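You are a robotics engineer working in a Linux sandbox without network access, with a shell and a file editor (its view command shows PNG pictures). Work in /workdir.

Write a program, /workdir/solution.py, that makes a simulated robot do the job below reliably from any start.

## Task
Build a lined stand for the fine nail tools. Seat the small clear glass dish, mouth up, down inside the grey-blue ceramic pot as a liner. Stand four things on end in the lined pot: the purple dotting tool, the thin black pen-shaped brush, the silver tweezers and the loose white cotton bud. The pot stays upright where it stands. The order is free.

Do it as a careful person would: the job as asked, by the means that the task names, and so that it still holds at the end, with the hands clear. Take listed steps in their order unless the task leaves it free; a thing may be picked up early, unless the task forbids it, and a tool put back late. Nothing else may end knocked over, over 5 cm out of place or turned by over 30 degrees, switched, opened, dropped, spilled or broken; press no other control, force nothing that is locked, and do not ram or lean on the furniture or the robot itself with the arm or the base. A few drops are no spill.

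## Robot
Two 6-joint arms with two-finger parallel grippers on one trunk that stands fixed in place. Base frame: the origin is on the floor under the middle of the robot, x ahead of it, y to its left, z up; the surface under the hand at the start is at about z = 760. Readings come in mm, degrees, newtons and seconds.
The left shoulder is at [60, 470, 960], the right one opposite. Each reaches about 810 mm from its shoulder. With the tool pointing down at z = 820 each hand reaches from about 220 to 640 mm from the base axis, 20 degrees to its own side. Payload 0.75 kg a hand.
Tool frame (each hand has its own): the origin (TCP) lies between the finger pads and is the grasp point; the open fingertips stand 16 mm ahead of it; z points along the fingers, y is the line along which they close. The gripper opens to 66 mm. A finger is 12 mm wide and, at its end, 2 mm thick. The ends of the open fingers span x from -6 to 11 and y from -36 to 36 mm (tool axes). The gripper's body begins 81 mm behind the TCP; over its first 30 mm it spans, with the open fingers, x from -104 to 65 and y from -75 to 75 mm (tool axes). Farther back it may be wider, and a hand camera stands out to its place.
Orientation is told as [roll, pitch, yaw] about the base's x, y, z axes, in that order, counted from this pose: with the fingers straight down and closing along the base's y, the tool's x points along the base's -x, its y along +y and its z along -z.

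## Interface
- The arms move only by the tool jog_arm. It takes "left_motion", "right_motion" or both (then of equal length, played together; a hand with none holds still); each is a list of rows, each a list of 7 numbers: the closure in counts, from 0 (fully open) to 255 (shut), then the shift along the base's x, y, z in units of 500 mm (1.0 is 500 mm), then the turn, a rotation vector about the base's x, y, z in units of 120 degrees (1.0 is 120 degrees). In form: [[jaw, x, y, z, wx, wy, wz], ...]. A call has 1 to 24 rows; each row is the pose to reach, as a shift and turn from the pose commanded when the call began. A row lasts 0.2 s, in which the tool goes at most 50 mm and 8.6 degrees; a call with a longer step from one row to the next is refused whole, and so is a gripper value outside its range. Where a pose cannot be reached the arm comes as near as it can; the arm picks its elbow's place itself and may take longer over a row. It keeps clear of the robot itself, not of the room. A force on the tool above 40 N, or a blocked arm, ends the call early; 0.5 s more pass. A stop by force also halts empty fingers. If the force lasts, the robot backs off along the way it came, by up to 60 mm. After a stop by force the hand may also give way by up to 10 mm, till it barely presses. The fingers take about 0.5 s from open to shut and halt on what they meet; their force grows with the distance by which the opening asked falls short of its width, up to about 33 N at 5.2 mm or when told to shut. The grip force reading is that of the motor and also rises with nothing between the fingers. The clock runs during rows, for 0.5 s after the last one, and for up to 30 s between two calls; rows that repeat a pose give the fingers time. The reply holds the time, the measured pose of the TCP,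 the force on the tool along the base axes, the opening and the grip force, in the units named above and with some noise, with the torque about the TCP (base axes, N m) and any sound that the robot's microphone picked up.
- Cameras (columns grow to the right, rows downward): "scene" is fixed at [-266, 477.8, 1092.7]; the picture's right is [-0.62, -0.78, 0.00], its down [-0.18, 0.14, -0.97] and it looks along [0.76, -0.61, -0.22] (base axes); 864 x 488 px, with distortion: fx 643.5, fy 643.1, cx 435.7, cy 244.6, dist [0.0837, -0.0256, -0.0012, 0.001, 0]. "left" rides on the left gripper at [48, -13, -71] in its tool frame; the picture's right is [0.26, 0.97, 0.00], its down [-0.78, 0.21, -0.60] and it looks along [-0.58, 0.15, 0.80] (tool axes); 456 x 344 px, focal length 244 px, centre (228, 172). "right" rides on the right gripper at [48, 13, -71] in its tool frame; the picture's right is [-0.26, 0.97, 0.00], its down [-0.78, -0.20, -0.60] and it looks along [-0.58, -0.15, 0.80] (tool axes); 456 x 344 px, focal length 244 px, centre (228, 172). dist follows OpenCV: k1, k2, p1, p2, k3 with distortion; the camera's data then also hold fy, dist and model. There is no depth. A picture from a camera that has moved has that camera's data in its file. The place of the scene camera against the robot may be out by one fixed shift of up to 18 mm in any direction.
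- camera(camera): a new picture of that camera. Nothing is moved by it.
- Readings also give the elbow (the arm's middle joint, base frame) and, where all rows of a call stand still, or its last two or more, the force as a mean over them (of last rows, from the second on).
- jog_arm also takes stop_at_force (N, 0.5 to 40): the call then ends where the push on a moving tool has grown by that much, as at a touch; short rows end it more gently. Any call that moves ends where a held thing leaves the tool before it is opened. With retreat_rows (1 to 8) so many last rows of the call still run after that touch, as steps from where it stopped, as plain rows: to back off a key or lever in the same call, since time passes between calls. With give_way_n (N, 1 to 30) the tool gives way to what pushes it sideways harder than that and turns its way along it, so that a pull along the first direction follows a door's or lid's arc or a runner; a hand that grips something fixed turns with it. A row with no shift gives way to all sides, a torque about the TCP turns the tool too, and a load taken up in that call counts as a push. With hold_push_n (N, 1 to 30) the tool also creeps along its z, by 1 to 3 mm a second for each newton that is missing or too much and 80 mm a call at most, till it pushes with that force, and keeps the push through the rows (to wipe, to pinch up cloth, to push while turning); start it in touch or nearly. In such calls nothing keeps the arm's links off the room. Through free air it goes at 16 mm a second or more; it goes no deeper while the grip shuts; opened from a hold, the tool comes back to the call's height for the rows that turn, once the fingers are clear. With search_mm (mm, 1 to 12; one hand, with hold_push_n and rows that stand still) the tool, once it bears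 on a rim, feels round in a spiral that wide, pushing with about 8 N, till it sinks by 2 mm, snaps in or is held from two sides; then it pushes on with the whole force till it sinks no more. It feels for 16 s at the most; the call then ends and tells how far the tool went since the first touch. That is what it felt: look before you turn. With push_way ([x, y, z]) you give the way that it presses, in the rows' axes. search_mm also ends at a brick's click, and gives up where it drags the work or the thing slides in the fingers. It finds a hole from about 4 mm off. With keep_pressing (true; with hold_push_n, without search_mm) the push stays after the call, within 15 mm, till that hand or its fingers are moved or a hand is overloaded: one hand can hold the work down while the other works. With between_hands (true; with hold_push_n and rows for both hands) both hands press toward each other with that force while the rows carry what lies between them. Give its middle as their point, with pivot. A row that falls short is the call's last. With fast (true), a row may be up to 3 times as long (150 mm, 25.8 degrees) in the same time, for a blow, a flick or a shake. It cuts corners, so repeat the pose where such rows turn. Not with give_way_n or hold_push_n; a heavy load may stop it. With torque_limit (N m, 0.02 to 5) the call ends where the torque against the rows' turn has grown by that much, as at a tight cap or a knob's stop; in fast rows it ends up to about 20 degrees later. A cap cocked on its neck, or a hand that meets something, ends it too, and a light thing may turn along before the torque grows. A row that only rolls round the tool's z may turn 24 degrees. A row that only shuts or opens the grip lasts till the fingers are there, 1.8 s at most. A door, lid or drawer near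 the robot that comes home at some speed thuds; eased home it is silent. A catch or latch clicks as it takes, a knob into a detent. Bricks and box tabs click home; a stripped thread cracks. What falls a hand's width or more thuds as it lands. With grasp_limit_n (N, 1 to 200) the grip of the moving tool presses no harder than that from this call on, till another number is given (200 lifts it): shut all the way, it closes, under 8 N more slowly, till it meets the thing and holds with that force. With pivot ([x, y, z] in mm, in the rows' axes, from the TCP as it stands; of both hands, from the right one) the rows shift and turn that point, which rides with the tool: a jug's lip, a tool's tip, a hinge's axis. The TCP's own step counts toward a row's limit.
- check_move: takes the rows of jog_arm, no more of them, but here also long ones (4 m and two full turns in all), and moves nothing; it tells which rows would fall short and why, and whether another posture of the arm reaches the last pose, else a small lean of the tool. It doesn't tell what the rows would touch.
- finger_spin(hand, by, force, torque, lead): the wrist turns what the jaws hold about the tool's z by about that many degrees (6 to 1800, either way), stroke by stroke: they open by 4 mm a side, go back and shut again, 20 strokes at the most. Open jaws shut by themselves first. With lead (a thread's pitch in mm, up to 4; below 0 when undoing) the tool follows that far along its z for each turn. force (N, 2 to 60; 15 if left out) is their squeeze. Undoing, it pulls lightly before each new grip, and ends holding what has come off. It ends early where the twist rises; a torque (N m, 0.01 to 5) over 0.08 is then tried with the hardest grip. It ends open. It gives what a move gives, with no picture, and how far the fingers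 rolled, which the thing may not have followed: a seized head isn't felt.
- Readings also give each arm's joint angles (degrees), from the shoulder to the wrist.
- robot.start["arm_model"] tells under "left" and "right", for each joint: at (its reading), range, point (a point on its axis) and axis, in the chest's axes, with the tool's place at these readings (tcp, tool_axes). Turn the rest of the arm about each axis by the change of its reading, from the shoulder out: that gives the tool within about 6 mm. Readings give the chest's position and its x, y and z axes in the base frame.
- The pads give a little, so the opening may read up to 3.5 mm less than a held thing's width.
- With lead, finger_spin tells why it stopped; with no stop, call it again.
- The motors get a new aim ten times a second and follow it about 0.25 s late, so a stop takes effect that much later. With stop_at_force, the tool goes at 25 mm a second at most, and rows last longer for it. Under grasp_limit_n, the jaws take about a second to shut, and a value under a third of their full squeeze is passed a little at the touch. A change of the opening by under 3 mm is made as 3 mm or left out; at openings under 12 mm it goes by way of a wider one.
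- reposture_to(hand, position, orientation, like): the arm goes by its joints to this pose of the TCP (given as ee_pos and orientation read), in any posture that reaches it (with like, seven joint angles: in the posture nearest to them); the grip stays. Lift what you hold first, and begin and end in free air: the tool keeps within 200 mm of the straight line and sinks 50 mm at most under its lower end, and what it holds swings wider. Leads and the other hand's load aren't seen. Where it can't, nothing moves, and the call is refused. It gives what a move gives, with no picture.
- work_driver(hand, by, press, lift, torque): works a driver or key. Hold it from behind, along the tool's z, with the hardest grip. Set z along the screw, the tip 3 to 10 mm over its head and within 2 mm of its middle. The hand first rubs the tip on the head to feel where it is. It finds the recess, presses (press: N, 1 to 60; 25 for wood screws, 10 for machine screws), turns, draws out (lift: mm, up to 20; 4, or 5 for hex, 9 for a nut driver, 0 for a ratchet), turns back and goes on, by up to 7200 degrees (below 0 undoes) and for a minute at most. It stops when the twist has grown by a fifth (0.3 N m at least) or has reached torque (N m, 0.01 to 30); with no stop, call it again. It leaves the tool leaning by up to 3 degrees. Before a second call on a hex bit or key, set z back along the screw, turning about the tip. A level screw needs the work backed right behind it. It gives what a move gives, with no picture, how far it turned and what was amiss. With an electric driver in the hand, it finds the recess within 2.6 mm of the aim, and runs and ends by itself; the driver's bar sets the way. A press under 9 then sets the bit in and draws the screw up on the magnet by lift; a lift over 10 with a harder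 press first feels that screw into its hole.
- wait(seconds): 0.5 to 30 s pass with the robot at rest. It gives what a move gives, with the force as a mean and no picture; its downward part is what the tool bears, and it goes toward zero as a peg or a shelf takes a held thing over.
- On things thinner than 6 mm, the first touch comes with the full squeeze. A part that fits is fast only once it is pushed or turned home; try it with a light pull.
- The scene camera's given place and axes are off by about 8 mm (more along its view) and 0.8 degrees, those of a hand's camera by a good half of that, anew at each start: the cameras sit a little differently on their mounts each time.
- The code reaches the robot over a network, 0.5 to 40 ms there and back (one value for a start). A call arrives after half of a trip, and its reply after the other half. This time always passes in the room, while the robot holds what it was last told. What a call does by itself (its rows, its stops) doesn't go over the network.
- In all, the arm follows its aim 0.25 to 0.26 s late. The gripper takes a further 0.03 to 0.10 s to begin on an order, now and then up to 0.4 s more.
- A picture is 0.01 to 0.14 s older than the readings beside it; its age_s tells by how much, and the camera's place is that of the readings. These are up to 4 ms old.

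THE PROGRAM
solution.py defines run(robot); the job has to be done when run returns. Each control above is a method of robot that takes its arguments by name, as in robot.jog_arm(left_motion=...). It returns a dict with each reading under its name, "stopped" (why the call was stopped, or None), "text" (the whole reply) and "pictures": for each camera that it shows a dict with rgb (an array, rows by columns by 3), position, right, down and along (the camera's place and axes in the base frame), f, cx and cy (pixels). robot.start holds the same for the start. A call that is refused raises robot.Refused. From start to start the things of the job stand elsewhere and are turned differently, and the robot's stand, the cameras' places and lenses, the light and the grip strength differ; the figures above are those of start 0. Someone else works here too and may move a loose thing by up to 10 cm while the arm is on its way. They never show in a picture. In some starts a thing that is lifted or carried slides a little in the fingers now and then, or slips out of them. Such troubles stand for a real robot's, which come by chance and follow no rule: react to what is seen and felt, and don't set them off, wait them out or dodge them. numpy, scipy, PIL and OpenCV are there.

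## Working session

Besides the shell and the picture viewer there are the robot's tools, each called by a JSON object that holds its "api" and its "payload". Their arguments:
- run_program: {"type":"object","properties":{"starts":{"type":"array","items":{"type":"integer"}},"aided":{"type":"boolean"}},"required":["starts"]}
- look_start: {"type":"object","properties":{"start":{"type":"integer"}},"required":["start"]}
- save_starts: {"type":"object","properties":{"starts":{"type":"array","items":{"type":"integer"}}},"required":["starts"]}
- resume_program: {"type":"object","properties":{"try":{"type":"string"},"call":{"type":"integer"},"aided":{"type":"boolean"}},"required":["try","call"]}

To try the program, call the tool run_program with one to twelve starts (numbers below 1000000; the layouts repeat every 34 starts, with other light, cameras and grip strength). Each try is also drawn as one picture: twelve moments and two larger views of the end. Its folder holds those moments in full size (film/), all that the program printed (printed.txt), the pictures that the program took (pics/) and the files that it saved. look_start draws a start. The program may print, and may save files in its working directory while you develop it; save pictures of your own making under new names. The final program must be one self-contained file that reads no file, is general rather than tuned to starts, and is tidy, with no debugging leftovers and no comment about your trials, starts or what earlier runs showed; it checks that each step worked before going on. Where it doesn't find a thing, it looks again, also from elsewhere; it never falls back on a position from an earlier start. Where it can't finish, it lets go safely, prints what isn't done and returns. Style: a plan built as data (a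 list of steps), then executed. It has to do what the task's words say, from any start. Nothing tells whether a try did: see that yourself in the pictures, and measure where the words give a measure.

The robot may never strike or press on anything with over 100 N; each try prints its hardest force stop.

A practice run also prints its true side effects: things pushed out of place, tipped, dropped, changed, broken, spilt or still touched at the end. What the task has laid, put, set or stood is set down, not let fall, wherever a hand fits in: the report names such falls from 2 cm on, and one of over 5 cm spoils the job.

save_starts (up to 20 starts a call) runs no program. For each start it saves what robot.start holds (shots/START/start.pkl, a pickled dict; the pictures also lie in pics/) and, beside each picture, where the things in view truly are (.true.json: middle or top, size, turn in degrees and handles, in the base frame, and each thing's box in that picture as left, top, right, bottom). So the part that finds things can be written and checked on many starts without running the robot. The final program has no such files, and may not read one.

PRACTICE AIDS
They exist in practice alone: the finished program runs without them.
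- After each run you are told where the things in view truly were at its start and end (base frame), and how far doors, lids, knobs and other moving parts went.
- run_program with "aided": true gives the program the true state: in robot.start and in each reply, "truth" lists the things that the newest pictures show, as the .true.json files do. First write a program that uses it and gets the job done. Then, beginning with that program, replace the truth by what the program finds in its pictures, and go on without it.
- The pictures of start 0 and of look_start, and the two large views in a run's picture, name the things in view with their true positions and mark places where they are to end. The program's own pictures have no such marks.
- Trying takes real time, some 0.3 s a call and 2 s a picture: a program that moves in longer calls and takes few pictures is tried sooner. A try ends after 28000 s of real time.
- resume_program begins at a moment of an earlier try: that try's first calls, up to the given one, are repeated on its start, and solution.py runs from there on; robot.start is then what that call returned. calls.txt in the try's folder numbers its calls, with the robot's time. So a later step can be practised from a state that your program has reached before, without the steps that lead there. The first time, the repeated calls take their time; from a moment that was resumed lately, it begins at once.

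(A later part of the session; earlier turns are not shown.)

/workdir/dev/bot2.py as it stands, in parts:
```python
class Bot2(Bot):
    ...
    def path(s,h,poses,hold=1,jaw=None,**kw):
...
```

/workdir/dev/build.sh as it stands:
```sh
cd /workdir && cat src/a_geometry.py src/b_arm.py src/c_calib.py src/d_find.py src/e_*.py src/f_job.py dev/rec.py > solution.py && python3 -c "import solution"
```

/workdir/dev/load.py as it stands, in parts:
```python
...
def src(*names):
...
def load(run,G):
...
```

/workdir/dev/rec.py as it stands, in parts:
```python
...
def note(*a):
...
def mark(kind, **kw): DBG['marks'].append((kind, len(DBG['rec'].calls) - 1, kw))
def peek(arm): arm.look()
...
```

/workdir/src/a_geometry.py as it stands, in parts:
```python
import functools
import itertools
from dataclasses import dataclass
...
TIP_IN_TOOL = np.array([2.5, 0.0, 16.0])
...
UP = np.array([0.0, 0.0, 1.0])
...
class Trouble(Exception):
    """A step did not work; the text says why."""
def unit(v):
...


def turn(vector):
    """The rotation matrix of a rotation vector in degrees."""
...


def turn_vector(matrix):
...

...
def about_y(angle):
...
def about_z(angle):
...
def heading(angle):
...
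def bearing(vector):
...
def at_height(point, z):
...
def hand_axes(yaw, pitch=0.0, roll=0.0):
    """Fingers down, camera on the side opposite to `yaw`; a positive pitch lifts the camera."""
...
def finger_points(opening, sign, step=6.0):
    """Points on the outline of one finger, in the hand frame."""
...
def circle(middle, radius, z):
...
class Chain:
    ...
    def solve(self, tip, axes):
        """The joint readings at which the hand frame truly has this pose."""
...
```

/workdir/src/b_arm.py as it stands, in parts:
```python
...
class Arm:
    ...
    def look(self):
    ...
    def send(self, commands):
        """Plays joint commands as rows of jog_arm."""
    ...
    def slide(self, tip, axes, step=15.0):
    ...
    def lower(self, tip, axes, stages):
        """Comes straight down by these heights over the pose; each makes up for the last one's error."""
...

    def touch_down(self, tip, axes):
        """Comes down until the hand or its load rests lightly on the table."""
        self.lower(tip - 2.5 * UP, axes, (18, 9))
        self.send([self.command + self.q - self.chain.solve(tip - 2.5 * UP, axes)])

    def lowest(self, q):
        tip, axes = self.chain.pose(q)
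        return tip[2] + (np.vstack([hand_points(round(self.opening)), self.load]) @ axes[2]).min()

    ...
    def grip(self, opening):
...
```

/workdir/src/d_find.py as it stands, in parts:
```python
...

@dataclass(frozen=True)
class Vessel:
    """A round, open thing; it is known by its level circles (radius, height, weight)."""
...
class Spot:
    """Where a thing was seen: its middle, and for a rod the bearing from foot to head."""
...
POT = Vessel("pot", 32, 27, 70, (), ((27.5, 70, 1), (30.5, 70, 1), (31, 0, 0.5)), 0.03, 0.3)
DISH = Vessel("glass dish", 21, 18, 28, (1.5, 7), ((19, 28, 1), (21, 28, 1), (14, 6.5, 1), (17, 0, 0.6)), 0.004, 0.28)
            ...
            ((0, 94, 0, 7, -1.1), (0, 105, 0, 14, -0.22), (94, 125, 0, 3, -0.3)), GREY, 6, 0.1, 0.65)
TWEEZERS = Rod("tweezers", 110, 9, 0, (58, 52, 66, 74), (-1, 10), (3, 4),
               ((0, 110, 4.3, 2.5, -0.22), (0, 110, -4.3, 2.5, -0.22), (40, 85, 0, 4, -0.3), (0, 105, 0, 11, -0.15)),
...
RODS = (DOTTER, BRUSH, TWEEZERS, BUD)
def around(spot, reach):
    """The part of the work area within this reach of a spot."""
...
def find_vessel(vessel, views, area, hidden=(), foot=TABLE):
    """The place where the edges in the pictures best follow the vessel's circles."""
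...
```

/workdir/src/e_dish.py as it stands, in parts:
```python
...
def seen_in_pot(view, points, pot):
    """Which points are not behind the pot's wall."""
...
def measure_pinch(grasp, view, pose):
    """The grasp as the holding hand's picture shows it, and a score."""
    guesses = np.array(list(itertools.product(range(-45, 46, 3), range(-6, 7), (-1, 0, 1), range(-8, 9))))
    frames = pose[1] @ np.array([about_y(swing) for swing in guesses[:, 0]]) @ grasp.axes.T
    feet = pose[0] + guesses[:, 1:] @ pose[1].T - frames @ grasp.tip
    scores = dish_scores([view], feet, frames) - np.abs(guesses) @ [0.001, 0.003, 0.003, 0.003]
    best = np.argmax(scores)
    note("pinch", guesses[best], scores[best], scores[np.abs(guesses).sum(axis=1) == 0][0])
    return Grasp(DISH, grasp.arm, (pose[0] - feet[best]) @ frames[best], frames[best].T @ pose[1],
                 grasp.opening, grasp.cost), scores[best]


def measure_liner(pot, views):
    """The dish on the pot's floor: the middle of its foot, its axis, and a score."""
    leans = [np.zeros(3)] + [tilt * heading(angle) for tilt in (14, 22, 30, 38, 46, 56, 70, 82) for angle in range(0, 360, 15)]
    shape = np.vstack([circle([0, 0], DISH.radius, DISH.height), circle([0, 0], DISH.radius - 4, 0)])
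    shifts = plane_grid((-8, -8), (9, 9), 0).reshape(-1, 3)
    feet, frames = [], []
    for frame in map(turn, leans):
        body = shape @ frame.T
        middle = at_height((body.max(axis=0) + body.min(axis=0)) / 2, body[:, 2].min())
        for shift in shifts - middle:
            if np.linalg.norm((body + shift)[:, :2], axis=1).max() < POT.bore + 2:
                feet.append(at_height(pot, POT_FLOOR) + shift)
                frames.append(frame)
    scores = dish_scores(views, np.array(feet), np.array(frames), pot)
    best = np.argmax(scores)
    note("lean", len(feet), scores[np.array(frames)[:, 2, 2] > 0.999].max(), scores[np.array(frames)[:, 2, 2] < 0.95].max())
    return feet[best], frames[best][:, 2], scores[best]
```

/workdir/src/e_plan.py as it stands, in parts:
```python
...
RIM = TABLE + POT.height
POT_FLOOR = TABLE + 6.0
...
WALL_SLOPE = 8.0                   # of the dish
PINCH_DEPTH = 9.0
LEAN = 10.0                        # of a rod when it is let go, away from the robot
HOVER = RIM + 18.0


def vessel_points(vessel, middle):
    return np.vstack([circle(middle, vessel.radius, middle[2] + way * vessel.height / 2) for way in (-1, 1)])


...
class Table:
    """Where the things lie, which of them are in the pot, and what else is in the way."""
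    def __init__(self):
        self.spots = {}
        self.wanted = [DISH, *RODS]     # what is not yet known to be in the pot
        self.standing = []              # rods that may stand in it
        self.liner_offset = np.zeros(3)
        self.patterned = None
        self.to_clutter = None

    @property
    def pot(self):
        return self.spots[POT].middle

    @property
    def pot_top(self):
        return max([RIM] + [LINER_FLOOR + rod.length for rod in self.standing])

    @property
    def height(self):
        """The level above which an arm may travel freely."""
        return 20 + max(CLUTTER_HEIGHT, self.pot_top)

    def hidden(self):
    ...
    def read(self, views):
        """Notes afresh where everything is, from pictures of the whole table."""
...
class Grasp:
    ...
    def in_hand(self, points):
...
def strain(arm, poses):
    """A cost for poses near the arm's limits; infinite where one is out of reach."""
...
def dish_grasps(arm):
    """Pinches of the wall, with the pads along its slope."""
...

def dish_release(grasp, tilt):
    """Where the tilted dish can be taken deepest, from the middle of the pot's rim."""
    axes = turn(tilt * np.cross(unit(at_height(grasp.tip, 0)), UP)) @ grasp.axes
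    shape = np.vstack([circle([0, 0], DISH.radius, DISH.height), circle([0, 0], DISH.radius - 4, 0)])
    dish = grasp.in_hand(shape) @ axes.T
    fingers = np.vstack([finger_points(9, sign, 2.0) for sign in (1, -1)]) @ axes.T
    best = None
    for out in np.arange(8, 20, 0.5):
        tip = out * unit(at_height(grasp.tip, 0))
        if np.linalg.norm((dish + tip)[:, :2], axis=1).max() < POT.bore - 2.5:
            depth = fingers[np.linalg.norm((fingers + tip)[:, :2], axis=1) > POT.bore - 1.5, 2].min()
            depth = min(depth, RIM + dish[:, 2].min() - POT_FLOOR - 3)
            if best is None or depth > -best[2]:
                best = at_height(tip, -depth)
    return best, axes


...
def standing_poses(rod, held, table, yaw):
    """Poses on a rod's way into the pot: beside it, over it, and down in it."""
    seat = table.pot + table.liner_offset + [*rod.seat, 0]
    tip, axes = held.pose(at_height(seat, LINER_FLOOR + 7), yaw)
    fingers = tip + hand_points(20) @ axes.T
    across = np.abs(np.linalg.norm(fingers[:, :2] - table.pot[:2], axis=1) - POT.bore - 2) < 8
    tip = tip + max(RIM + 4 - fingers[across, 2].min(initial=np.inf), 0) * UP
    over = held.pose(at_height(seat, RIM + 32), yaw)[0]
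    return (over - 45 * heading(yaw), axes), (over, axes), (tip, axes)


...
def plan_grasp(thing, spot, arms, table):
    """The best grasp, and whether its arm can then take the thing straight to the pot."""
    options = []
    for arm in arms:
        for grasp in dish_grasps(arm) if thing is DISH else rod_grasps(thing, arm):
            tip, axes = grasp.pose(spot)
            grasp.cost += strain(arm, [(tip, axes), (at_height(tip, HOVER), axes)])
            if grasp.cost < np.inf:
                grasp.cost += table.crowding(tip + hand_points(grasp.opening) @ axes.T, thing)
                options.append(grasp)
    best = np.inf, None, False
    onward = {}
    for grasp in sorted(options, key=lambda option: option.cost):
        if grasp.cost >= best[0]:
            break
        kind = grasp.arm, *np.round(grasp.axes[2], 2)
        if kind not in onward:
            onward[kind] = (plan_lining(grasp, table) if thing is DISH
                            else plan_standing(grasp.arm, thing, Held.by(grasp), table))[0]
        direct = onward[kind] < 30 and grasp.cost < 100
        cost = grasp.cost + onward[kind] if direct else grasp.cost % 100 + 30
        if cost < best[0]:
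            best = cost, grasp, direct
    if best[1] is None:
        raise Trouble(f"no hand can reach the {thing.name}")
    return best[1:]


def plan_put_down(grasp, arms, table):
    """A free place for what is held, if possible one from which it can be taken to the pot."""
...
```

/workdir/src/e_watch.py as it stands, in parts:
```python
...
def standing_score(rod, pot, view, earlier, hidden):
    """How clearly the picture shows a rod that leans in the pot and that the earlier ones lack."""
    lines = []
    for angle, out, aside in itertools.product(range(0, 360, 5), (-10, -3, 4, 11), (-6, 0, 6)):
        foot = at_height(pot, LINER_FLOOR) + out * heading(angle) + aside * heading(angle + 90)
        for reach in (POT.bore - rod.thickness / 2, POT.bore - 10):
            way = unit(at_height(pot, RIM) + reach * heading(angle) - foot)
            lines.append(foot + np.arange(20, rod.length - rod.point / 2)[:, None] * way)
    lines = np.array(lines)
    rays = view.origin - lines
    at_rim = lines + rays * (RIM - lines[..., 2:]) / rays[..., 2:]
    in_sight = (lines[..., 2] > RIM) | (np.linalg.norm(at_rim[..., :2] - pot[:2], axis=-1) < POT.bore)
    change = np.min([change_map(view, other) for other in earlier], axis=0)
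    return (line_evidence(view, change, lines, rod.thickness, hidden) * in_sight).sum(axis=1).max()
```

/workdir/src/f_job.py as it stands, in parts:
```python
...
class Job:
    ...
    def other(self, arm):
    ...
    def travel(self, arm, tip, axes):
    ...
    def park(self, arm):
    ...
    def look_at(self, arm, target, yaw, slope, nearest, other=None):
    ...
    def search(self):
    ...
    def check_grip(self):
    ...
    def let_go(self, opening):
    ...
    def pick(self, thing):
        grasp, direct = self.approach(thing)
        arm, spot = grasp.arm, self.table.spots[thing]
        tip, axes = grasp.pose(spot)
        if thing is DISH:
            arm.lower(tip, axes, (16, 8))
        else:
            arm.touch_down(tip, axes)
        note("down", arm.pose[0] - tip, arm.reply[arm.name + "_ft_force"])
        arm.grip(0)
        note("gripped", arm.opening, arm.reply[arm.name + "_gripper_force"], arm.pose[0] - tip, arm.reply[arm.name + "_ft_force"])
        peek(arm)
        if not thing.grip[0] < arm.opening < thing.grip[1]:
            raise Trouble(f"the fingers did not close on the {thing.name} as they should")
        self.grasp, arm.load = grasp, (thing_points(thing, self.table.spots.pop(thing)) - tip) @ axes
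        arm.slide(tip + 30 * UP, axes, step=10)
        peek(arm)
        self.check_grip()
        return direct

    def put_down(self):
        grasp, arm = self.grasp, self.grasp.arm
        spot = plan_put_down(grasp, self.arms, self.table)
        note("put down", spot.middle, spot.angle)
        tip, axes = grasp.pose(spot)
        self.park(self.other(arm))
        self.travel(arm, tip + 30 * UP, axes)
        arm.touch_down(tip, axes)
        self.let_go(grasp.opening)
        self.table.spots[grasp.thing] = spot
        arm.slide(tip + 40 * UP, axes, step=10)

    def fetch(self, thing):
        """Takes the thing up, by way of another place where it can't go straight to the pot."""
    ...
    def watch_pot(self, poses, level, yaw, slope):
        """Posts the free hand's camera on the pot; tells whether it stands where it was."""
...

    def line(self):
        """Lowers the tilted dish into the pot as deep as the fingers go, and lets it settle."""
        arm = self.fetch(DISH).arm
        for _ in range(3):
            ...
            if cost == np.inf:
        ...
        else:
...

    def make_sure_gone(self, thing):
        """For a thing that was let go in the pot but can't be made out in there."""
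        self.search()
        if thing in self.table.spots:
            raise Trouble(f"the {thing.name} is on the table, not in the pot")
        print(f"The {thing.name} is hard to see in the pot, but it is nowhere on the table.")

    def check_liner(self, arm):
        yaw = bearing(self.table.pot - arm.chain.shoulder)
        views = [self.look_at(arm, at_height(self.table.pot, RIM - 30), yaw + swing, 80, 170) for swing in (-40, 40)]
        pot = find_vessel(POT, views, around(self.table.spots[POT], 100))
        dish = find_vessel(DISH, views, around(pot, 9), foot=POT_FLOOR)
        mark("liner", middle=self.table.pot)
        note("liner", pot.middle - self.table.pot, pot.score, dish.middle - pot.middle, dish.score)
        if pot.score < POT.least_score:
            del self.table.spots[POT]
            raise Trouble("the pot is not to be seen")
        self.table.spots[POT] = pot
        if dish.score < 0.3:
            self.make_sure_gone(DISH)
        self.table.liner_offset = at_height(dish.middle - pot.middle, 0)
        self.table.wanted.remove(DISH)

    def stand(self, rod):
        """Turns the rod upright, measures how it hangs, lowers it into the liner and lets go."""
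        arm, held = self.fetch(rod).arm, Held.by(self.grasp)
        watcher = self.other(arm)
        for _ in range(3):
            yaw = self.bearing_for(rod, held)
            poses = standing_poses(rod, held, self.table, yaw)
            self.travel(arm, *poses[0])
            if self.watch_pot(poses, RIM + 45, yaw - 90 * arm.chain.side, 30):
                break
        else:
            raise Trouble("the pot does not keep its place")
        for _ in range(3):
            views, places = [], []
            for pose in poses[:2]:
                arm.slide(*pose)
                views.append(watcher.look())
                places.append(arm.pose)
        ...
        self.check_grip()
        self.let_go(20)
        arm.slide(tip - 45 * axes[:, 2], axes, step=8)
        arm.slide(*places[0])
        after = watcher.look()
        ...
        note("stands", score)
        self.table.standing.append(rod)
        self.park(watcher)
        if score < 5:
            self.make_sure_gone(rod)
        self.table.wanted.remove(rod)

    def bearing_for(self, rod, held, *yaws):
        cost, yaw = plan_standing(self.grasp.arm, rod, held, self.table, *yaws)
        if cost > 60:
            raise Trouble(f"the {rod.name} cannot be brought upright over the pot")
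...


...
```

```bash
cd /workdir; python - <<'EOF'
import re
def sub(path, a, b):
    s=open(path).read(); assert s.count(a)==1, (path, a, s.count(a)); open(path,'w').write(s.replace(a,b))
def between(path, a, b, new):
    s=open(path).read(); i=s.index(a); j=s.index(b,i); open(path,'w').write(s[:i]+new+s[j:])

# arm
between('src/b_arm.py','    def touch_down(','    def lowest(','''    def settle(self, tip, axes):
        """Makes up for what a descent has left over."""
        for _ in range(2):
            error = self.pose[0] - tip
            if error[2] > 1.8 or np.linalg.norm(error[:2]) > 2.2:
                self.slide(tip, axes)

    def touch_down(self, tip, axes):
        """Comes down until the hand or its load rests on the table, then eases off."""
        self.lower(tip - 2.5 * UP, axes, (18, 9))
        self.send([self.command + self.q - self.chain.solve(tip - 5.5 * UP, axes)])

''')
sub('src/d_find.py','(58, 52, 66, 74)','(65, 59, 71, 53)')

# plan
P='src/e_plan.py'
sub(P,"        self.standing = []              # rods that may stand in it\n","        self.inside = []                # what was let go in it\n")
sub(P,'''    @property
    def pot_top(self):''','''    @property
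    def standing(self):
        return [thing for thing in self.inside if thing in RODS]

    @property
    def pot_top(self):''')
sub(P,'''def vessel_points(''','''def dish_outline():
    return np.vstack([circle([0, 0], DISH.radius, DISH.height), circle([0, 0], DISH_FOOT, 0)])


def vessel_points(''')
sub(P,"PINCH_DEPTH = 9.0\n","DISH_FOOT = 17.0                   # radius\nPINCH_DEPTH = 9.0\n")
between(P,'def dish_release(','@dataclass\nclass Held','''def dish_release(grasp, tilt, swing):
    """The deepest pose, from the middle of the pot's rim, of a dish that leans by the pot's wall."""
    raised = heading(bearing(grasp.tip) + swing)
    frame = turn(tilt * np.cross(raised, UP))
    low_rim = frame @ (at_height(-DISH.radius * raised, DISH.height) - grasp.tip)
    tip, axes = at_height((2 - POT.bore) * raised - low_rim, 0), frame @ grasp.axes
    fingers = tip + np.vstack([finger_points(9, sign, 2.0) for sign in (1, -1)]) @ axes.T
    depth = min(fingers[np.linalg.norm(fingers[:, :2], axis=1) > POT.bore - 1.5, 2].min(),
                RIM - POT_FLOOR - 4 + ((dish_outline() - grasp.tip) @ frame[2]).min())
    return tip - depth * UP, axes


def plan_lining(grasp, table, near=None):
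    """The cost of the best pose at which to let the dish go, and that pose."""
    options = [(np.inf, None)]
    for tilt in (26, 28, 30):
        tip, axes = min((dish_release(grasp, tilt, swing) for swing in range(-50, 51, 10)), key=lambda pose: pose[0][2])
        fall = RIM + tip[2] - POT_FLOOR + (grasp.in_hand(dish_outline()) @ axes[2]).min()
        for yaw in range(0, 360, 15):
            pose = at_height(table.pot, RIM) + about_z(yaw) @ tip, about_z(yaw) @ axes
            cost = strain(grasp.arm, [pose, (at_height(pose[0], RIM + 52), pose[1])])
            cost += 0 if near is None else np.linalg.norm(turn_vector(pose[1] @ near.T)) / 10
            options.append((cost + 1.5 * (tilt - 26) + 3 * max(fall - 7, 0), pose))
    return min(options, key=lambda option: option[0])


def plan_righting(arm, pot, foot, axis):
    """Poses by which shut fingers reach into a leaning dish and push its raised side to the wall."""
    raised = unit(at_height(-axis, 0))
    edge = (foot + DISH.height * axis - pot) @ raised + DISH.bore * axis[2]
    start = max(edge - 9, -19)
    options = []
    for yaw in range(0, 360, 15):
        poses = [(at_height(pot + out * raised, RIM + height),
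                  turn(1.3 * out * np.cross(raised, UP)) @ hand_axes(bearing(raised) + yaw))
                 for out, height in ((start, 25), (start, -28), (19, -28), (10, -22), (10, 25))]
        options.append((strain(arm, poses) + 4 * abs(np.sin(np.radians(2 * yaw))), poses))
    return min(options, key=lambda option: option[0])


''')
sub(P,"RIM + 4 - fingers[across, 2]","RIM + 5 - fingers[across, 2]")

D='src/e_dish.py'
sub(D,"    shape = np.vstack([circle([0, 0], DISH.radius, DISH.height), circle([0, 0], DISH.radius - 4, 0)])\n","")
sub(D,"body = shape @ frame.T","body = dish_outline() @ frame.T")
sub(D,"    frames = pose[1] @ np.array([about_y(swing) for swing in guesses[:, 0]]) @ grasp.axes.T\n","    frames = pose[1] @ Rotation.from_euler(\"y\", guesses[:, :1], degrees=True).as_matrix() @ grasp.axes.T\n")
W='src/e_watch.py'
between(W,"    rays = view.origin - lines\n    at_rim","    change = np.min(","")
sub(W,"* in_sight)","* seen_in_pot(view, lines, pot))")

F='src/f_job.py'
sub(F,"            arm.lower(tip, axes, (16, 8))\n","            arm.lower(tip, axes, (16, 8))\n            arm.settle(tip, axes)\n")
between(F,'    def line(self):','    def stand(self, rod):','''    def make_sure_gone(self, thing):
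        """For a thing that was let go in the pot but can't be made out in there."""
        self.search()
        if thing in self.table.spots:
            self.table.inside.remove(thing)
            raise Trouble(f"the {thing.name} is on the table, not in the pot")
        print(f"The {thing.name} is hard to see in the pot, but it is nowhere on the table.")

    def line(self):
        """Puts the dish into the pot, and sets it right until it is seen to sit flat."""
        if DISH not in self.table.inside:
            self.lower_dish()
        for _ in range(4):
            foot, axis, score = self.look_into_pot()
            if score < 0.45:
                self.make_sure_gone(DISH)
            if axis[2] > 0.99:
                self.table.liner_offset = at_height(foot - self.table.pot, 0)
                self.table.wanted.remove(DISH)
                return
            self.right_dish(foot, axis)
        raise Trouble("the glass dish does not sit flat in the pot")

    def lower_dish(self):
        """Takes the dish, tilted, as deep into the pot as the fingers go, and lets it settle."""
        arm = self.fetch(DISH).arm
        for _ in range(3):
            tip, axes = self.release_for_dish()
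            above = at_height(tip, RIM + 52)
            beside = above + 90 * unit(at_height(arm.chain.shoulder - above, 0))
            self.travel(arm, beside, axes)
            if self.watch_pot([(point, axes) for point in (beside, above, tip)], RIM, -50 * arm.chain.side, 45):
                break
        else:
            raise Trouble("the pot does not keep its place")
        arm.slide(above, axes)
        self.check_grip()
        grasp, score = measure_pinch(self.grasp, arm.look(), arm.pose)
        mark("pinch")
        if score > 0.2:
            self.grasp = grasp
            tip, axes = self.release_for_dish(axes)
        arm.lower(tip, axes, RIM - tip[2] + np.array([48, 40, 32, 22, 8, -6]))
        arm.settle(tip, axes)
        note("in", arm.pose[0] - tip, tip[2] - RIM, arm.opening)
        peek(arm)
        self.check_grip()
        if arm.pose[0][2] > tip[2] + 6:
            raise Trouble("the glass dish does not go into the pot")
        self.table.inside.append(DISH)
        self.let_go(9)
        arm.slide(at_height(tip, RIM + 52), axes, step=6)

    def release_for_dish(self, near=None):
        cost, pose = plan_lining(self.grasp, self.table, near)
        if cost > 45:
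            raise Trouble("the glass dish cannot be taken into the pot as it is held")
        return pose

    def look_into_pot(self):
        arm = min(self.arms, key=lambda one: np.linalg.norm(self.table.pot - one.chain.shoulder))
        self.park(self.other(arm))
        yaw = bearing(self.table.pot - arm.chain.shoulder)
        views = [self.look_at(arm, at_height(self.table.pot, RIM - 30), yaw + swing, 80, 170) for swing in (-40, 40)]
        pot = find_vessel(POT, views, around(self.table.spots[POT], 100))
        mark("liner", middle=self.table.pot)
        if pot.score < POT.least_score:
            self.search()
            raise Trouble("the pot was not to be seen")
        foot, axis, score = measure_liner(pot.middle, views)
        note("liner", pot.middle - self.table.pot, pot.score, foot - pot.middle, score, np.degrees(np.arccos(axis[2])))
        self.table.spots[POT] = pot
        return foot, axis, score

    def right_dish(self, foot, axis):
        plans = {arm: plan_righting(arm, self.table.pot, foot, axis) for arm in self.arms}
        arm = min(plans, key=lambda one: plans[one][0])
        cost, (over, start, *push) = plans[arm]
        if cost == np.inf:
            raise Trouble("no hand can reach the leaning dish")
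        note("RIGHT", arm.name, cost)
        self.park(self.other(arm))
        arm.grip(0)
        self.travel(arm, *over)
        arm.lower(*start, (40, 25, 10))
        for pose in push:
            arm.slide(*pose, step=4)
            note("push", arm.pose[0] - pose[0], arm.reply[arm.name + "_ft_force"])
            peek(arm)

''')
sub(F,'''    def stand(self, rod):
        """Turns the rod upright, measures how it hangs, lowers it into the liner and lets go."""
''','''    def stand(self, rod):
        if rod in self.table.inside or not self.lower_rod(rod):
            self.make_sure_gone(rod)
        self.table.wanted.remove(rod)

    def lower_rod(self, rod):
        """Turns the rod upright and sets it into the liner; tells whether it is seen to stand."""
''')
sub(F,'''        self.let_go(20)
        arm.slide(tip - 45 * axes[:, 2], axes, step=8)
''','''        self.table.inside.append(rod)
        self.let_go(18)
        arm.slide(tip - 45 * axes[:, 2] + 18 * UP, axes, step=8)
''')
sub(F,'''        self.table.standing.append(rod)
        self.park(watcher)
        if score < 5:
            self.make_sure_gone(rod)
        self.table.wanted.remove(rod)
''','''        self.park(watcher)
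        return score > 5
''')
EOF
sed -i 's/o.append(f.li{n\[3\]:.2f},{n\[7\]:.2f}.)/o.append(f"li{n[3]:.2f},{n[7]:.2f}"+(f",{n[8]:.0f}°" if len(n)>8 else ""))\n        elif t=="pinch": o.append("pi"+",".join(f"{x:.0f}" for x in n[:4])+f"\/{n[4]:.2f}")/; s/(.GONE.,.SEARCH.,.put.)/("GONE","SEARCH","put","RIGHT")/' dev/sm.py
sh dev/build.sh; cat dev/plans.py; sed -n 92,104p runs/009_start6/calls.txt | cut -c1-120
```

```text
"""plan all grasps on the true layouts"""
import sys,time,json; sys.path.insert(0,'dev')
from load import *
G=src('a_geometry','b_arm','c_calib','d_find','e_plan'); globals().update({k:v for k,v in G.items() if k[0]!='_'})
TN={POT:'tool pot',DISH:'glass dish',DOTTER:'dotting tool',BRUSH:'clean-up brush',TWEEZERS:'decal tweezers',BUD:'cotton bud'}
arms,views,dbg,calls,start=load('runs/005_start0',G); arms=list(arms.values())
for a in arms: a.chain.correction*=0
def cam(a,w,tg): 
    c=a.chain.camera(a.chain.solve(*w))[0]; return bearing(tg-c),np.linalg.norm(tg-c)
for s in map(int,sys.argv[1:]):
    T={}
    for c in ['scene','left','right']:
        for t in json.load(open(f'shots/{s}/pics/000_{c}.true.json'))['things']: T.setdefault(t['name'],t)
    tb=Table(); tb.to_clutter=np.full((680,400),50.)
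    for k,n in TN.items():
        if n in T: tb.spots[k]=Spot(np.array(T[n]['centre']),0 if isinstance(k,Vessel) else T[n]['yaw'] if k is TWEEZERS else 90,1)
    out=[]; t0=time.time()
    for k in (DISH,BUD,TWEEZERS,BRUSH,DOTTER):
      if k not in tb.spots: continue
      try:
        sp=tb.spots.pop(k)
        g,direct=plan_grasp(k,sp,arms,tb)
        yaw=bearing(-g.pose(sp)[1][:,0]); b,d=cam(g.arm,plan_watching(g.arm,sp.middle,yaw,75,180,tb),sp.middle)
        o=f"{k.name[:2]} {g.arm.name[0]}{g.cost:.0f}"+(f" r{np.degrees(np.arcsin(g.axes[2,1])):.0f}" if abs(g.axes[2,1])>.01 and k is not DISH else '')+(f' L{d:.0f}' if d>260 else '')
        if not direct:
            sp=plan_put_down(g,arms,tb); g,direct=plan_grasp(k,sp,arms,tb); o+=f' RELAY {g.arm.name[0]} {direct}'
        other=arms[g.arm is arms[0]]
        if direct and k is not DISH:
            h=Held.by(g); yaw=plan_standing(g.arm,k,h,tb)[1]; P=standing_poses(k,h,tb,yaw)
            ol=np.vstack([g.arm.chain.outline(g.arm.chain.solve(*p)) for p in P])
            tg=at_height(tb.pot,RIM+45); b,d=cam(other,plan_watching(other,tg,yaw-90*g.arm.chain.side,30,220,tb,ol),tg)
            o+=f' y{yaw} w{abs(b-yaw):.0f}@{d:.0f}'
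        elif direct:
            tip,axes=plan_lining(g,tb)[1]; above=at_height(tip,RIM+52); beside=above+90*unit(at_height(g.arm.chain.shoulder-above,0))
            ol=np.vstack([g.arm.chain.outline(g.arm.chain.solve(p,axes)) for p in (tip,above,beside)])
            tg=at_height(tb.pot,RIM); b,d=cam(other,plan_watching(other,tg,-50*g.arm.chain.side,45,220,tb,ol),tg)
            o+=f' d{RIM-tip[2]:.0f} @{d:.0f}'
      except Trouble as e: o+=' !!'+str(e)
      out.append(o); tb.standing+=[k]*(k is not DISH)
    print(s,'|'.join(out),f'{time.time()-t0:.0f}s')
92 161.7 s jog_arm
93 162.8 s jog_arm
94 162.8 s camera
95 164.2 s jog_arm
96 167.3 s jog_arm
97 171.6 s jog_arm
98 174.6 s jog_arm
99 176.1 s jog_arm
100 176.8 s jog_arm
101 176.8 s camera
102 180.6 s jog_arm
103 181.4 s jog_arm
104 181.4 s camera
```

```bash
cd /workdir; sed -i 's/tb.standing+=\[k\]\*(k is not DISH)/tb.inside.append(k)/' dev/plans.py; cat > dev/resume.py <<'EOF'
"""resume.py run 'python code using job' : builds a solution.py that goes on from a recorded state"""
import sys,pickle,subprocess
run,code=sys.argv[1:3]
start,calls,dbg=pickle.load(open(run+'/rec.pkl','rb'))
import numpy as np
def plain(x):
    if isinstance(x,dict): return {k:plain(v) for k,v in x.items()}
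    if isinstance(x,(list,tuple,np.ndarray)): return [plain(v) for v in x]
    return x.item() if isinstance(x,np.generic) else x
state=plain((start['arm_model'],start['chest position'],dbg['chains']))
subprocess.run('sh dev/build.sh',shell=True)
s=open('solution.py').read()
s+=f'''
_STATE={state!r}
_Job=Job
class Job(_Job):
    def __init__(self,robot):
        robot.start.setdefault('arm_model',_STATE[0]); robot.start.setdefault('chest position',_STATE[1])
        if 'left_ee_pos' not in robot.start: robot.start.update({{k:v for k,v in robot.wait(seconds=0.5).items() if k!='pictures'}})
        super().__init__(robot)
        for a,(c,m,t) in zip(self.arms,_STATE[2]):
            a.chain.correction=np.array(c); a.chain.mount=tuple(map(np.array,m)); a.chain.tip_in_camera=np.array(t)
        job=self
        exec({code!r})
'''
open('solution.py','w').write(s)
EOF
python dev/tl.py runs/009_start6 | head -2
python dev/resume.py runs/009_start6 "job.table.spots[POT]=Spot(np.array([474.,146,795]),0,1); job.table.inside.append(DISH); PLAN[:]=PLAN[1:2]"; python dev/plans.py $(seq 0 33) 2>&1 | cut -d'|' -f1 | awk '{printf "%s ; ", $0} NR%4==0{print ""}'
```

```text
tool pot 3:445,115,795/0
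glass dish 3:377,-122,774/0 77:374,-117,786/1 82:378,181,879/29 85:444,117,867/29 93:441,118,800/29 100:440,115,787/39 174:442,116,787/46 178:440,115,787/40 213:445,116,787/50 217:441,113,787/37
0 gl l6 d26 @311 ; 1 gl l0 d26 @311 ; 2 gl l0 d26 @311 ; 3 gl l13 d27 @311 ; 
4 gl r0 RELAY l False ; 5 gl l0 d26 @311 ; 6 gl l14 d27 @341 ; 7 gl l0 d26 @311 ; 
8 gl l15 d27 @341 ; 9 gl l0 d26 @281 ; 10 gl l0 d26 @281 ; 11 gl l0 d26 @341 ; 
12 gl r0 RELAY l True d26 @311 ; 13 gl r0 RELAY l True d26 @311 ; 14 gl l0 d26 @311 ; 15 gl l0 d26 @371 ; 
16 gl l12 d27 @311 ; 17 gl l3 d26 @311 ; 18 gl r0 d26 @338 ; 19 gl r0 d26 @338 ; 
20 gl r0 d26 @278 ; 21 gl l2 d26 @311 ; 22 gl l6 d26 @311 ; 23 gl l11 d27 @371 ; 
24 gl l0 d26 @371 ; 25 gl l0 d26 @311 ; 26 gl l1 d26 @311 ; 27 gl r0 RELAY l True d26 @281 ; 
28 gl l2 d26 @311 ; 29 gl r0 RELAY l True d26 @311 ; 30 gl l0 d26 @311 ; 31 gl r0 d26 @278 ; 
32 gl l17 L268 d27 @311 ; 33 gl l0 d26 @311 ; 
```

```bash
cd /workdir; cat > /tmp/t.py <<'EOF'
import sys,json; sys.path.insert(0,'dev')
from load import *
G=src('a_geometry','b_arm','c_calib','d_find','e_plan'); globals().update(G)
arms,views,dbg,calls,start=load('runs/005_start0',G); arms=list(arms.values())
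for a in arms: a.chain.correction*=0
PP=[]
for s in range(34):
    T={}
    for c in ['scene','left','right']:
        for t in json.load(open(f'shots/{s}/pics/000_{c}.true.json'))['things']: T.setdefault(t['name'],t)
    PP.append(np.round(T['tool pot']['centre'][:2]).astype(int).tolist())
    if s==4: print(T['tool pot']['centre'],T['glass dish']['centre'])
print(sorted(PP))
tb=Table()
for p in (PP[4],(490,0),(500,50),(500,100),(520,0),(520,150)):
  tb.spots[POT]=Spot(np.array([*p,795.]),0,1); o=[]
  for a in arms:
    o.append([round(plan_lining(g,tb)[0]) if plan_lining(g,tb)[0]<999 else 999 for g in list(dish_grasps(a))[::24]])
  print(p,o)
EOF
python /tmp/t.py
```

```text
[554.0, -11.0, 795.0] [433.0, -162.0, 774.0]
[[408, 45], [415, 17], [433, 113], [433, 133], [440, 104], [445, 109], [445, 115], [445, 162], [447, 147], [447, 148], [449, 83], [451, 90], [453, 144], [457, 115], [457, 131], [461, 91], [462, 109], [464, 5], [467, 112], [484, -18], [486, 106], [488, 72], [493, 74], [493, 105], [498, 139], [500, 61], [501, 3], [502, 63], [503, 53], [503, 107], [513, 101], [514, 26], [514, 60], [554, -11]]
[554, -11] [[999, 999, 999, 999, 999, 999, 999, 999, 999, 999], [999, 999, 999, 999, 999, 999, 999, 999, 999, 999]]
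(490, 0) [[5, 7, 4, 15, 11, 3, 5, 2, 13, 8], [5, 8, 5, 19, 999, 1, 4, 1, 12, 7]]
(500, 50) [[0, 3, 0, 11, 6, 0, 3, 0, 11, 6], [999, 999, 999, 999, 999, 999, 999, 999, 999, 999]]
(500, 100) [[0, 3, 0, 11, 6, 0, 3, 0, 11, 6], [999, 999, 999, 999, 999, 999, 999, 999, 999, 999]]
(520, 0) [[999, 999, 999, 999, 999, 13, 999, 999, 999, 999], [999, 999, 999, 999, 999, 9, 999, 999, 999, 999]]
(520, 150) [[0, 3, 0, 11, 6, 0, 3, 0, 11, 6], [999, 999, 999, 999, 999, 999, 999, 999, 999, 999]]
```

```bash
cd /workdir; cat > /tmp/t.py <<'EOF'
import sys,json; sys.path.insert(0,'dev')
from load import *
G=src('a_geometry','b_arm','c_calib','d_find','e_plan'); globals().update(G)
arms,views,dbg,calls,start=load('runs/005_start0',G); arms=list(arms.values())
for a in arms: a.chain.correction*=0
c=arms[0].chain; print(c.shoulder,c.upper,c.fore,c.hand,c.kink)
pot=np.array([554,-11,830.])
for pitch in (0,10,-10,20,-20):
  for a in arms[1:]:
    c=a.chain
    g=[g for g in dish_grasps(a) if np.allclose(g.axes,hand_axes(0,pitch,8))][0]
    o=[]
    for tilt in (22,26,30,34,38):
      best=[]
      for swing in range(-50,51,10):
        tip,axes=dish_release(g,tilt,swing)
        fall=RIM+tip[2]-POT_FLOOR+(g.in_hand(dish_outline())@axes[2]).min()
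        def over(p,ax): return np.linalg.norm(p-ax@TIP_IN_TOOL-ax[:,2]*c.hand-c.shoulder)-(c.upper+c.fore)
        d=min((over(pot+about_z(y)@tip,about_z(y)@axes),over(at_height(pot+about_z(y)@tip,RIM+52),about_z(y)@axes)) for y in range(0,360,5))
        best.append((fall,swing,d))
      f,s,d=min(best); o.append(f't{tilt} f{f:.0f} over {d[0]:.0f},{d[1]:.0f}')
    print(pitch,' | '.join(o))
EOF
python /tmp/t.py; python - <<'EOF'
import json,glob
for s in (4,38,72):
    try:
        for t in json.load(open(f'/workdir/shots/{s}/pics/000_scene.true.json'))['things']:
            if t['name'] in('tool pot','glass dish'): print(s,t['name'],t['centre'])
    except Exception as e: print(s,'none')
EOF
```

```text
[ 60.  470.1 959.8] 305.82035576462204 300.0022333250204 199.71452125471495 11.231450749596231
0 t22 f15 over 34,44 | t26 f6 over 18,29 | t30 f6 over 2,13 | t34 f9 over -12,-2 | t38 f11 over -27,-18
10 t22 f18 over 38,48 | t26 f9 over 24,35 | t30 f4 over 10,21 | t34 f7 over -4,6 | t38 f10 over -19,-9
-10 t22 f16 over 30,41 | t26 f7 over 17,28 | t30 f6 over 3,14 | t34 f8 over -11,-1 | t38 f9 over -25,-16
20 t22 f22 over 15,24 | t26 f17 over 24,35 | t30 f9 over 16,26 | t34 f5 over 5,15 | t38 f7 over -7,3
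-20 t22 f22 over 19,28 | t26 f15 over 12,22 | t30 f4 over 17,28 | t34 f5 over 5,16 | t38 f8 over -7,3
4 glass dish [433.0, -162.0, 774.0]
4 tool pot [554.0, -11.0, 795.0]
38 none
72 none
```

{"api": "save_starts", "payload": {"starts": [38,72,106,140]}}

```text
shots/38: start.pkl, pics/000_scene.true.json, pics/000_right.true.json, pics/000_left.true.json
shots/72: start.pkl, pics/000_scene.true.json, pics/000_right.true.json, pics/000_left.true.json
shots/106: start.pkl, pics/000_scene.true.json, pics/000_right.true.json, pics/000_left.true.json
shots/140: start.pkl, pics/000_scene.true.json, pics/000_right.true.json, pics/000_left.true.json
```

```bash
cd /workdir; python - <<'EOF'
import json,glob
for s in (4,38,72,106,140):
    print(s,[(t['name'],t['centre']) for t in json.load(open(f'/workdir/shots/{s}/pics/000_scene.true.json'))['things'] if t['name'] in('tool pot','glass dish','cotton bud')])
EOF
```

```text
4 [('glass dish', [433.0, -162.0, 774.0]), ('tool pot', [554.0, -11.0, 795.0]), ('cotton bud', [440.0, -90.0, 762.0])]
38 [('glass dish', [433.0, -162.0, 774.0]), ('tool pot', [554.0, -11.0, 795.0]), ('cotton bud', [440.0, -90.0, 762.0])]
72 [('glass dish', [433.0, -162.0, 774.0]), ('tool pot', [554.0, -11.0, 795.0]), ('cotton bud', [440.0, -90.0, 762.0])]
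106 [('glass dish', [433.0, -162.0, 774.0]), ('tool pot', [554.0, -11.0, 795.0]), ('cotton bud', [440.0, -90.0, 762.0])]
140 [('glass dish', [433.0, -162.0, 774.0]), ('tool pot', [554.0, -11.0, 795.0]), ('cotton bud', [440.0, -90.0, 762.0])]
```

```bash
cd /workdir; cat > dev/ed.py <<'EOF'
def sub(path, a, b):
    s=open(path).read(); assert s.count(a)==1, (path, a, s.count(a)); open(path,'w').write(s.replace(a,b))
def between(path, a, b, new):
    s=open(path).read(); i=s.index(a); j=s.index(b,i); open(path,'w').write(s[:i]+new+s[j:])
A,B,C,D,P,W,E,F=('src/'+n+'.py' for n in 'a_geometry b_arm c_calib d_find e_plan e_watch e_dish f_job'.split())
EOF
python - <<'EOF'
exec(open('dev/ed.py').read())
sub(P,"for tilt in (26, 28, 30):","for tilt in (26, 28, 30, 33, 36, 40, 45):")
sub(P,"cost + 1.5 * (tilt - 26) + 3 * max(fall - 7, 0), pose))\n","cost + 1.3 * (tilt - 26) + 1.5 * max(fall - 7, 0), pose))\n        if min(option[0] for option in options) < 1.3 * (tilt - 24):\n            break\n")
sub(P,"        self.liner_offset = np.zeros(3)\n","        self.moves = collections.Counter()   # how often each thing was put down again\n        self.liner_offset = np.zeros(3)\n")
sub(P,"    onward = {}\n","    onward, detour = {}, 30 * (1 + table.moves[thing])\n")
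sub(P,"direct = onward[kind] < 30 and grasp.cost < 100","direct = onward[kind] < min(detour, HARDEST) and grasp.cost < 100")
sub(P,"grasp.cost % 100 + 30","grasp.cost % 100 + detour")
sub(P,"HOVER = RIM + 18.0\n","HOVER = RIM + 18.0\nHARDEST = 55.0                     # the highest cost of a pose at the pot that is still taken\n")
sub(F,"if cost > 45:","if cost > HARDEST + 10:")
sub(F,"if cost > 60:","if cost > HARDEST + 10:")
sub(F,"        spot = plan_put_down(","        self.table.moves[grasp.thing] += 1\n        spot = plan_put_down(")
sub(A,"import functools\n","import collections\nimport functools\n")
EOF
sed -i 's/            sp=plan_put_down/            tb.moves[k]+=1; sp=plan_put_down/' dev/plans.py
python dev/plans.py 4 6 12 29
python dev/resume.py runs/009_start6 "job.table.spots[POT]=Spot(np.array([445.,115,795]),0,1); job.table.inside.append(DISH); PLAN[:]=PLAN[1:2]"
```

```text
4 gl r0 d19 @248|co r0 y60 w90@248|tw r1 y15 w90@278|br l0 y-15 w104@251|do l0 L268 y-15 w104@251 3s
6 gl l14 d27 @341|co l0 y-60 w89@251|tw r0 y30 w105@248|br l0 y15 w89@281|do l0 L268 y-15 w104@251 4s
12 gl r0 RELAY l True d26 @311|co l0 y-60 w89@251|tw l4 y-15 w104@251|br l0 y15 w74@311|do l0 L268 y0 w89@281 6s
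29 gl r0 RELAY l True d26 @311|co l0 y-60 w89@251|tw r0 y30 w105@248|br l0 y15 w74@311|do l10 r-20 L268 y-15 w104@251 5s
```

{"api": "resume_program", "payload": {"try": "009_start6", "call": 103, "aided": true}}

```text
start 6: the program ran to its end; ended at 231 s after 28 calls; force stops 0; side effects: none; picture: runs/011_start6/film.png
truly, at the start (base frame, mm): glass dish middle [377.0, -122.0, 774.0], turned 124.0 degrees; tool pot middle [445.0, 115.0, 795.0], turned 150.0 degrees; dotting tool middle [383.0, 157.0, 764.0], turned -90.0 degrees; clean-up brush middle [340.0, 167.0, 764.0], turned -90.0 degrees; decal tweezers middle [319.0, -124.0, 765.0], turned 103.0 degrees; cotton bud middle [340.0, 10.0, 762.0], turned 0.0 degrees; tweezers arm middle [315.0, -131.0, 764.0], turned to -0.0 degrees (shut 0.0, open 4.0); practice nail on the grey stand middle [533.0, 215.0, 778.0], turned -78.0 degrees; polish brush cap middle [555.0, -155.0, 798.0], turned -115.0 degrees; practice nail on the white stand middle [540.0, 270.0, 778.0], turned -95.0 degrees; silver stamping polish middle [555.0, -65.0, 785.0], turned -80.0 degrees; polish brush cap middle [565.0, -215.0, 798.0], turned -101.0 degrees; blue stamping polish middle [555.0, -155.0, 783.0], turned -115.0 degrees; practice nail on the pink stand middle [550.0, 355.0, 777.0], turned -86.0 degrees; practice nail on the black stand middle [600.0, 275.0, 778.0], turned -104.0 degrees; white stamping polish middle [565.0, -215.0, 783.0], turned -101.0 degrees
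truly, at the end (base frame, mm): glass dish middle [441.0, 114.0, 780.0], turned 140.0 degrees; tool pot middle [445.0, 115.0, 795.0], turned 150.0 degrees; dotting tool middle [383.0, 157.0, 764.0], turned -90.0 degrees; clean-up brush middle [340.0, 167.0, 764.0], turned -90.0 degrees; decal tweezers middle [319.0, -124.0, 765.0], turned 103.0 degrees; cotton bud middle [340.0, 10.0, 762.0], turned 0.0 degrees; polish brush cap middle [570.0, -280.0, 798.0], turned -59.0 degrees; practice nail on the yellow stand middle [555.0, 415.0, 777.0], turned -68.0 degrees; practice nail on the pink stand middle [550.0, 355.0, 777.0], turned -86.0 degrees; tweezers arm middle [315.0, -131.0, 764.0], turned to -0.0 degrees (shut 0.0, open 4.0); practice nail on the white stand middle [540.0, 270.0, 778.0], turned -95.0 degrees; polish brush cap middle [565.0, -215.0, 798.0], turned -101.0 degrees; gel polish bottle middle [570.0, -280.0, 783.0], turned -59.0 degrees; practice nail on the grey stand middle [533.0, 215.0, 778.0], turned -78.0 degrees; white stamping polish middle [565.0, -215.0, 783.0], turned -101.0 degrees; polish brush cap middle [555.0, -155.0, 798.0], turned -115.0 degrees
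truly, parts that move: tweezers arm turns from 0 (shut) to 4 (open) degrees: -0 at the start, -0 to -0 on the way, -0 at the end; jelly stamper head slides from 0 (shut) to 4 (open) mm: -0 at the start, -0 to -0 on the way, -0 at the end
Done: the lined pot holds all four things.
```

```bash
cd /workdir; cat runs/011_start6/log.txt | cut -c1-120; python dev/tl.py runs/011_start6 | head -2; sh dev/build.sh
```

```text
#6 lean 23569 0.32 0.57
#6 liner [2.6, -4.2, 0.0] 0.55 [-12.1, -4.2, -18.5] 0.57 38.00
#6 RIGHT left 0.00
#14 push [2.2, 0.2, -7.2] [-22.5, 15.0, 2.2]
#16 push [-1.7, 2.9, -5.4] [22.6, -16.0, -4.3]
#18 push [2.9, -2.8, -3.0] [-2.3, 1.9, -8.8]
#26 lean 23569 0.73 0.61
#26 liner [0.03, 0.19, 0.0] 0.59 [-4.0, -1.0, -29.0] 0.73 0.00
Done: the lined pot holds all four things.
tool pot 2:445,115,795/0
glass dish 2:440,115,787/39 14:441,114,780/0
```

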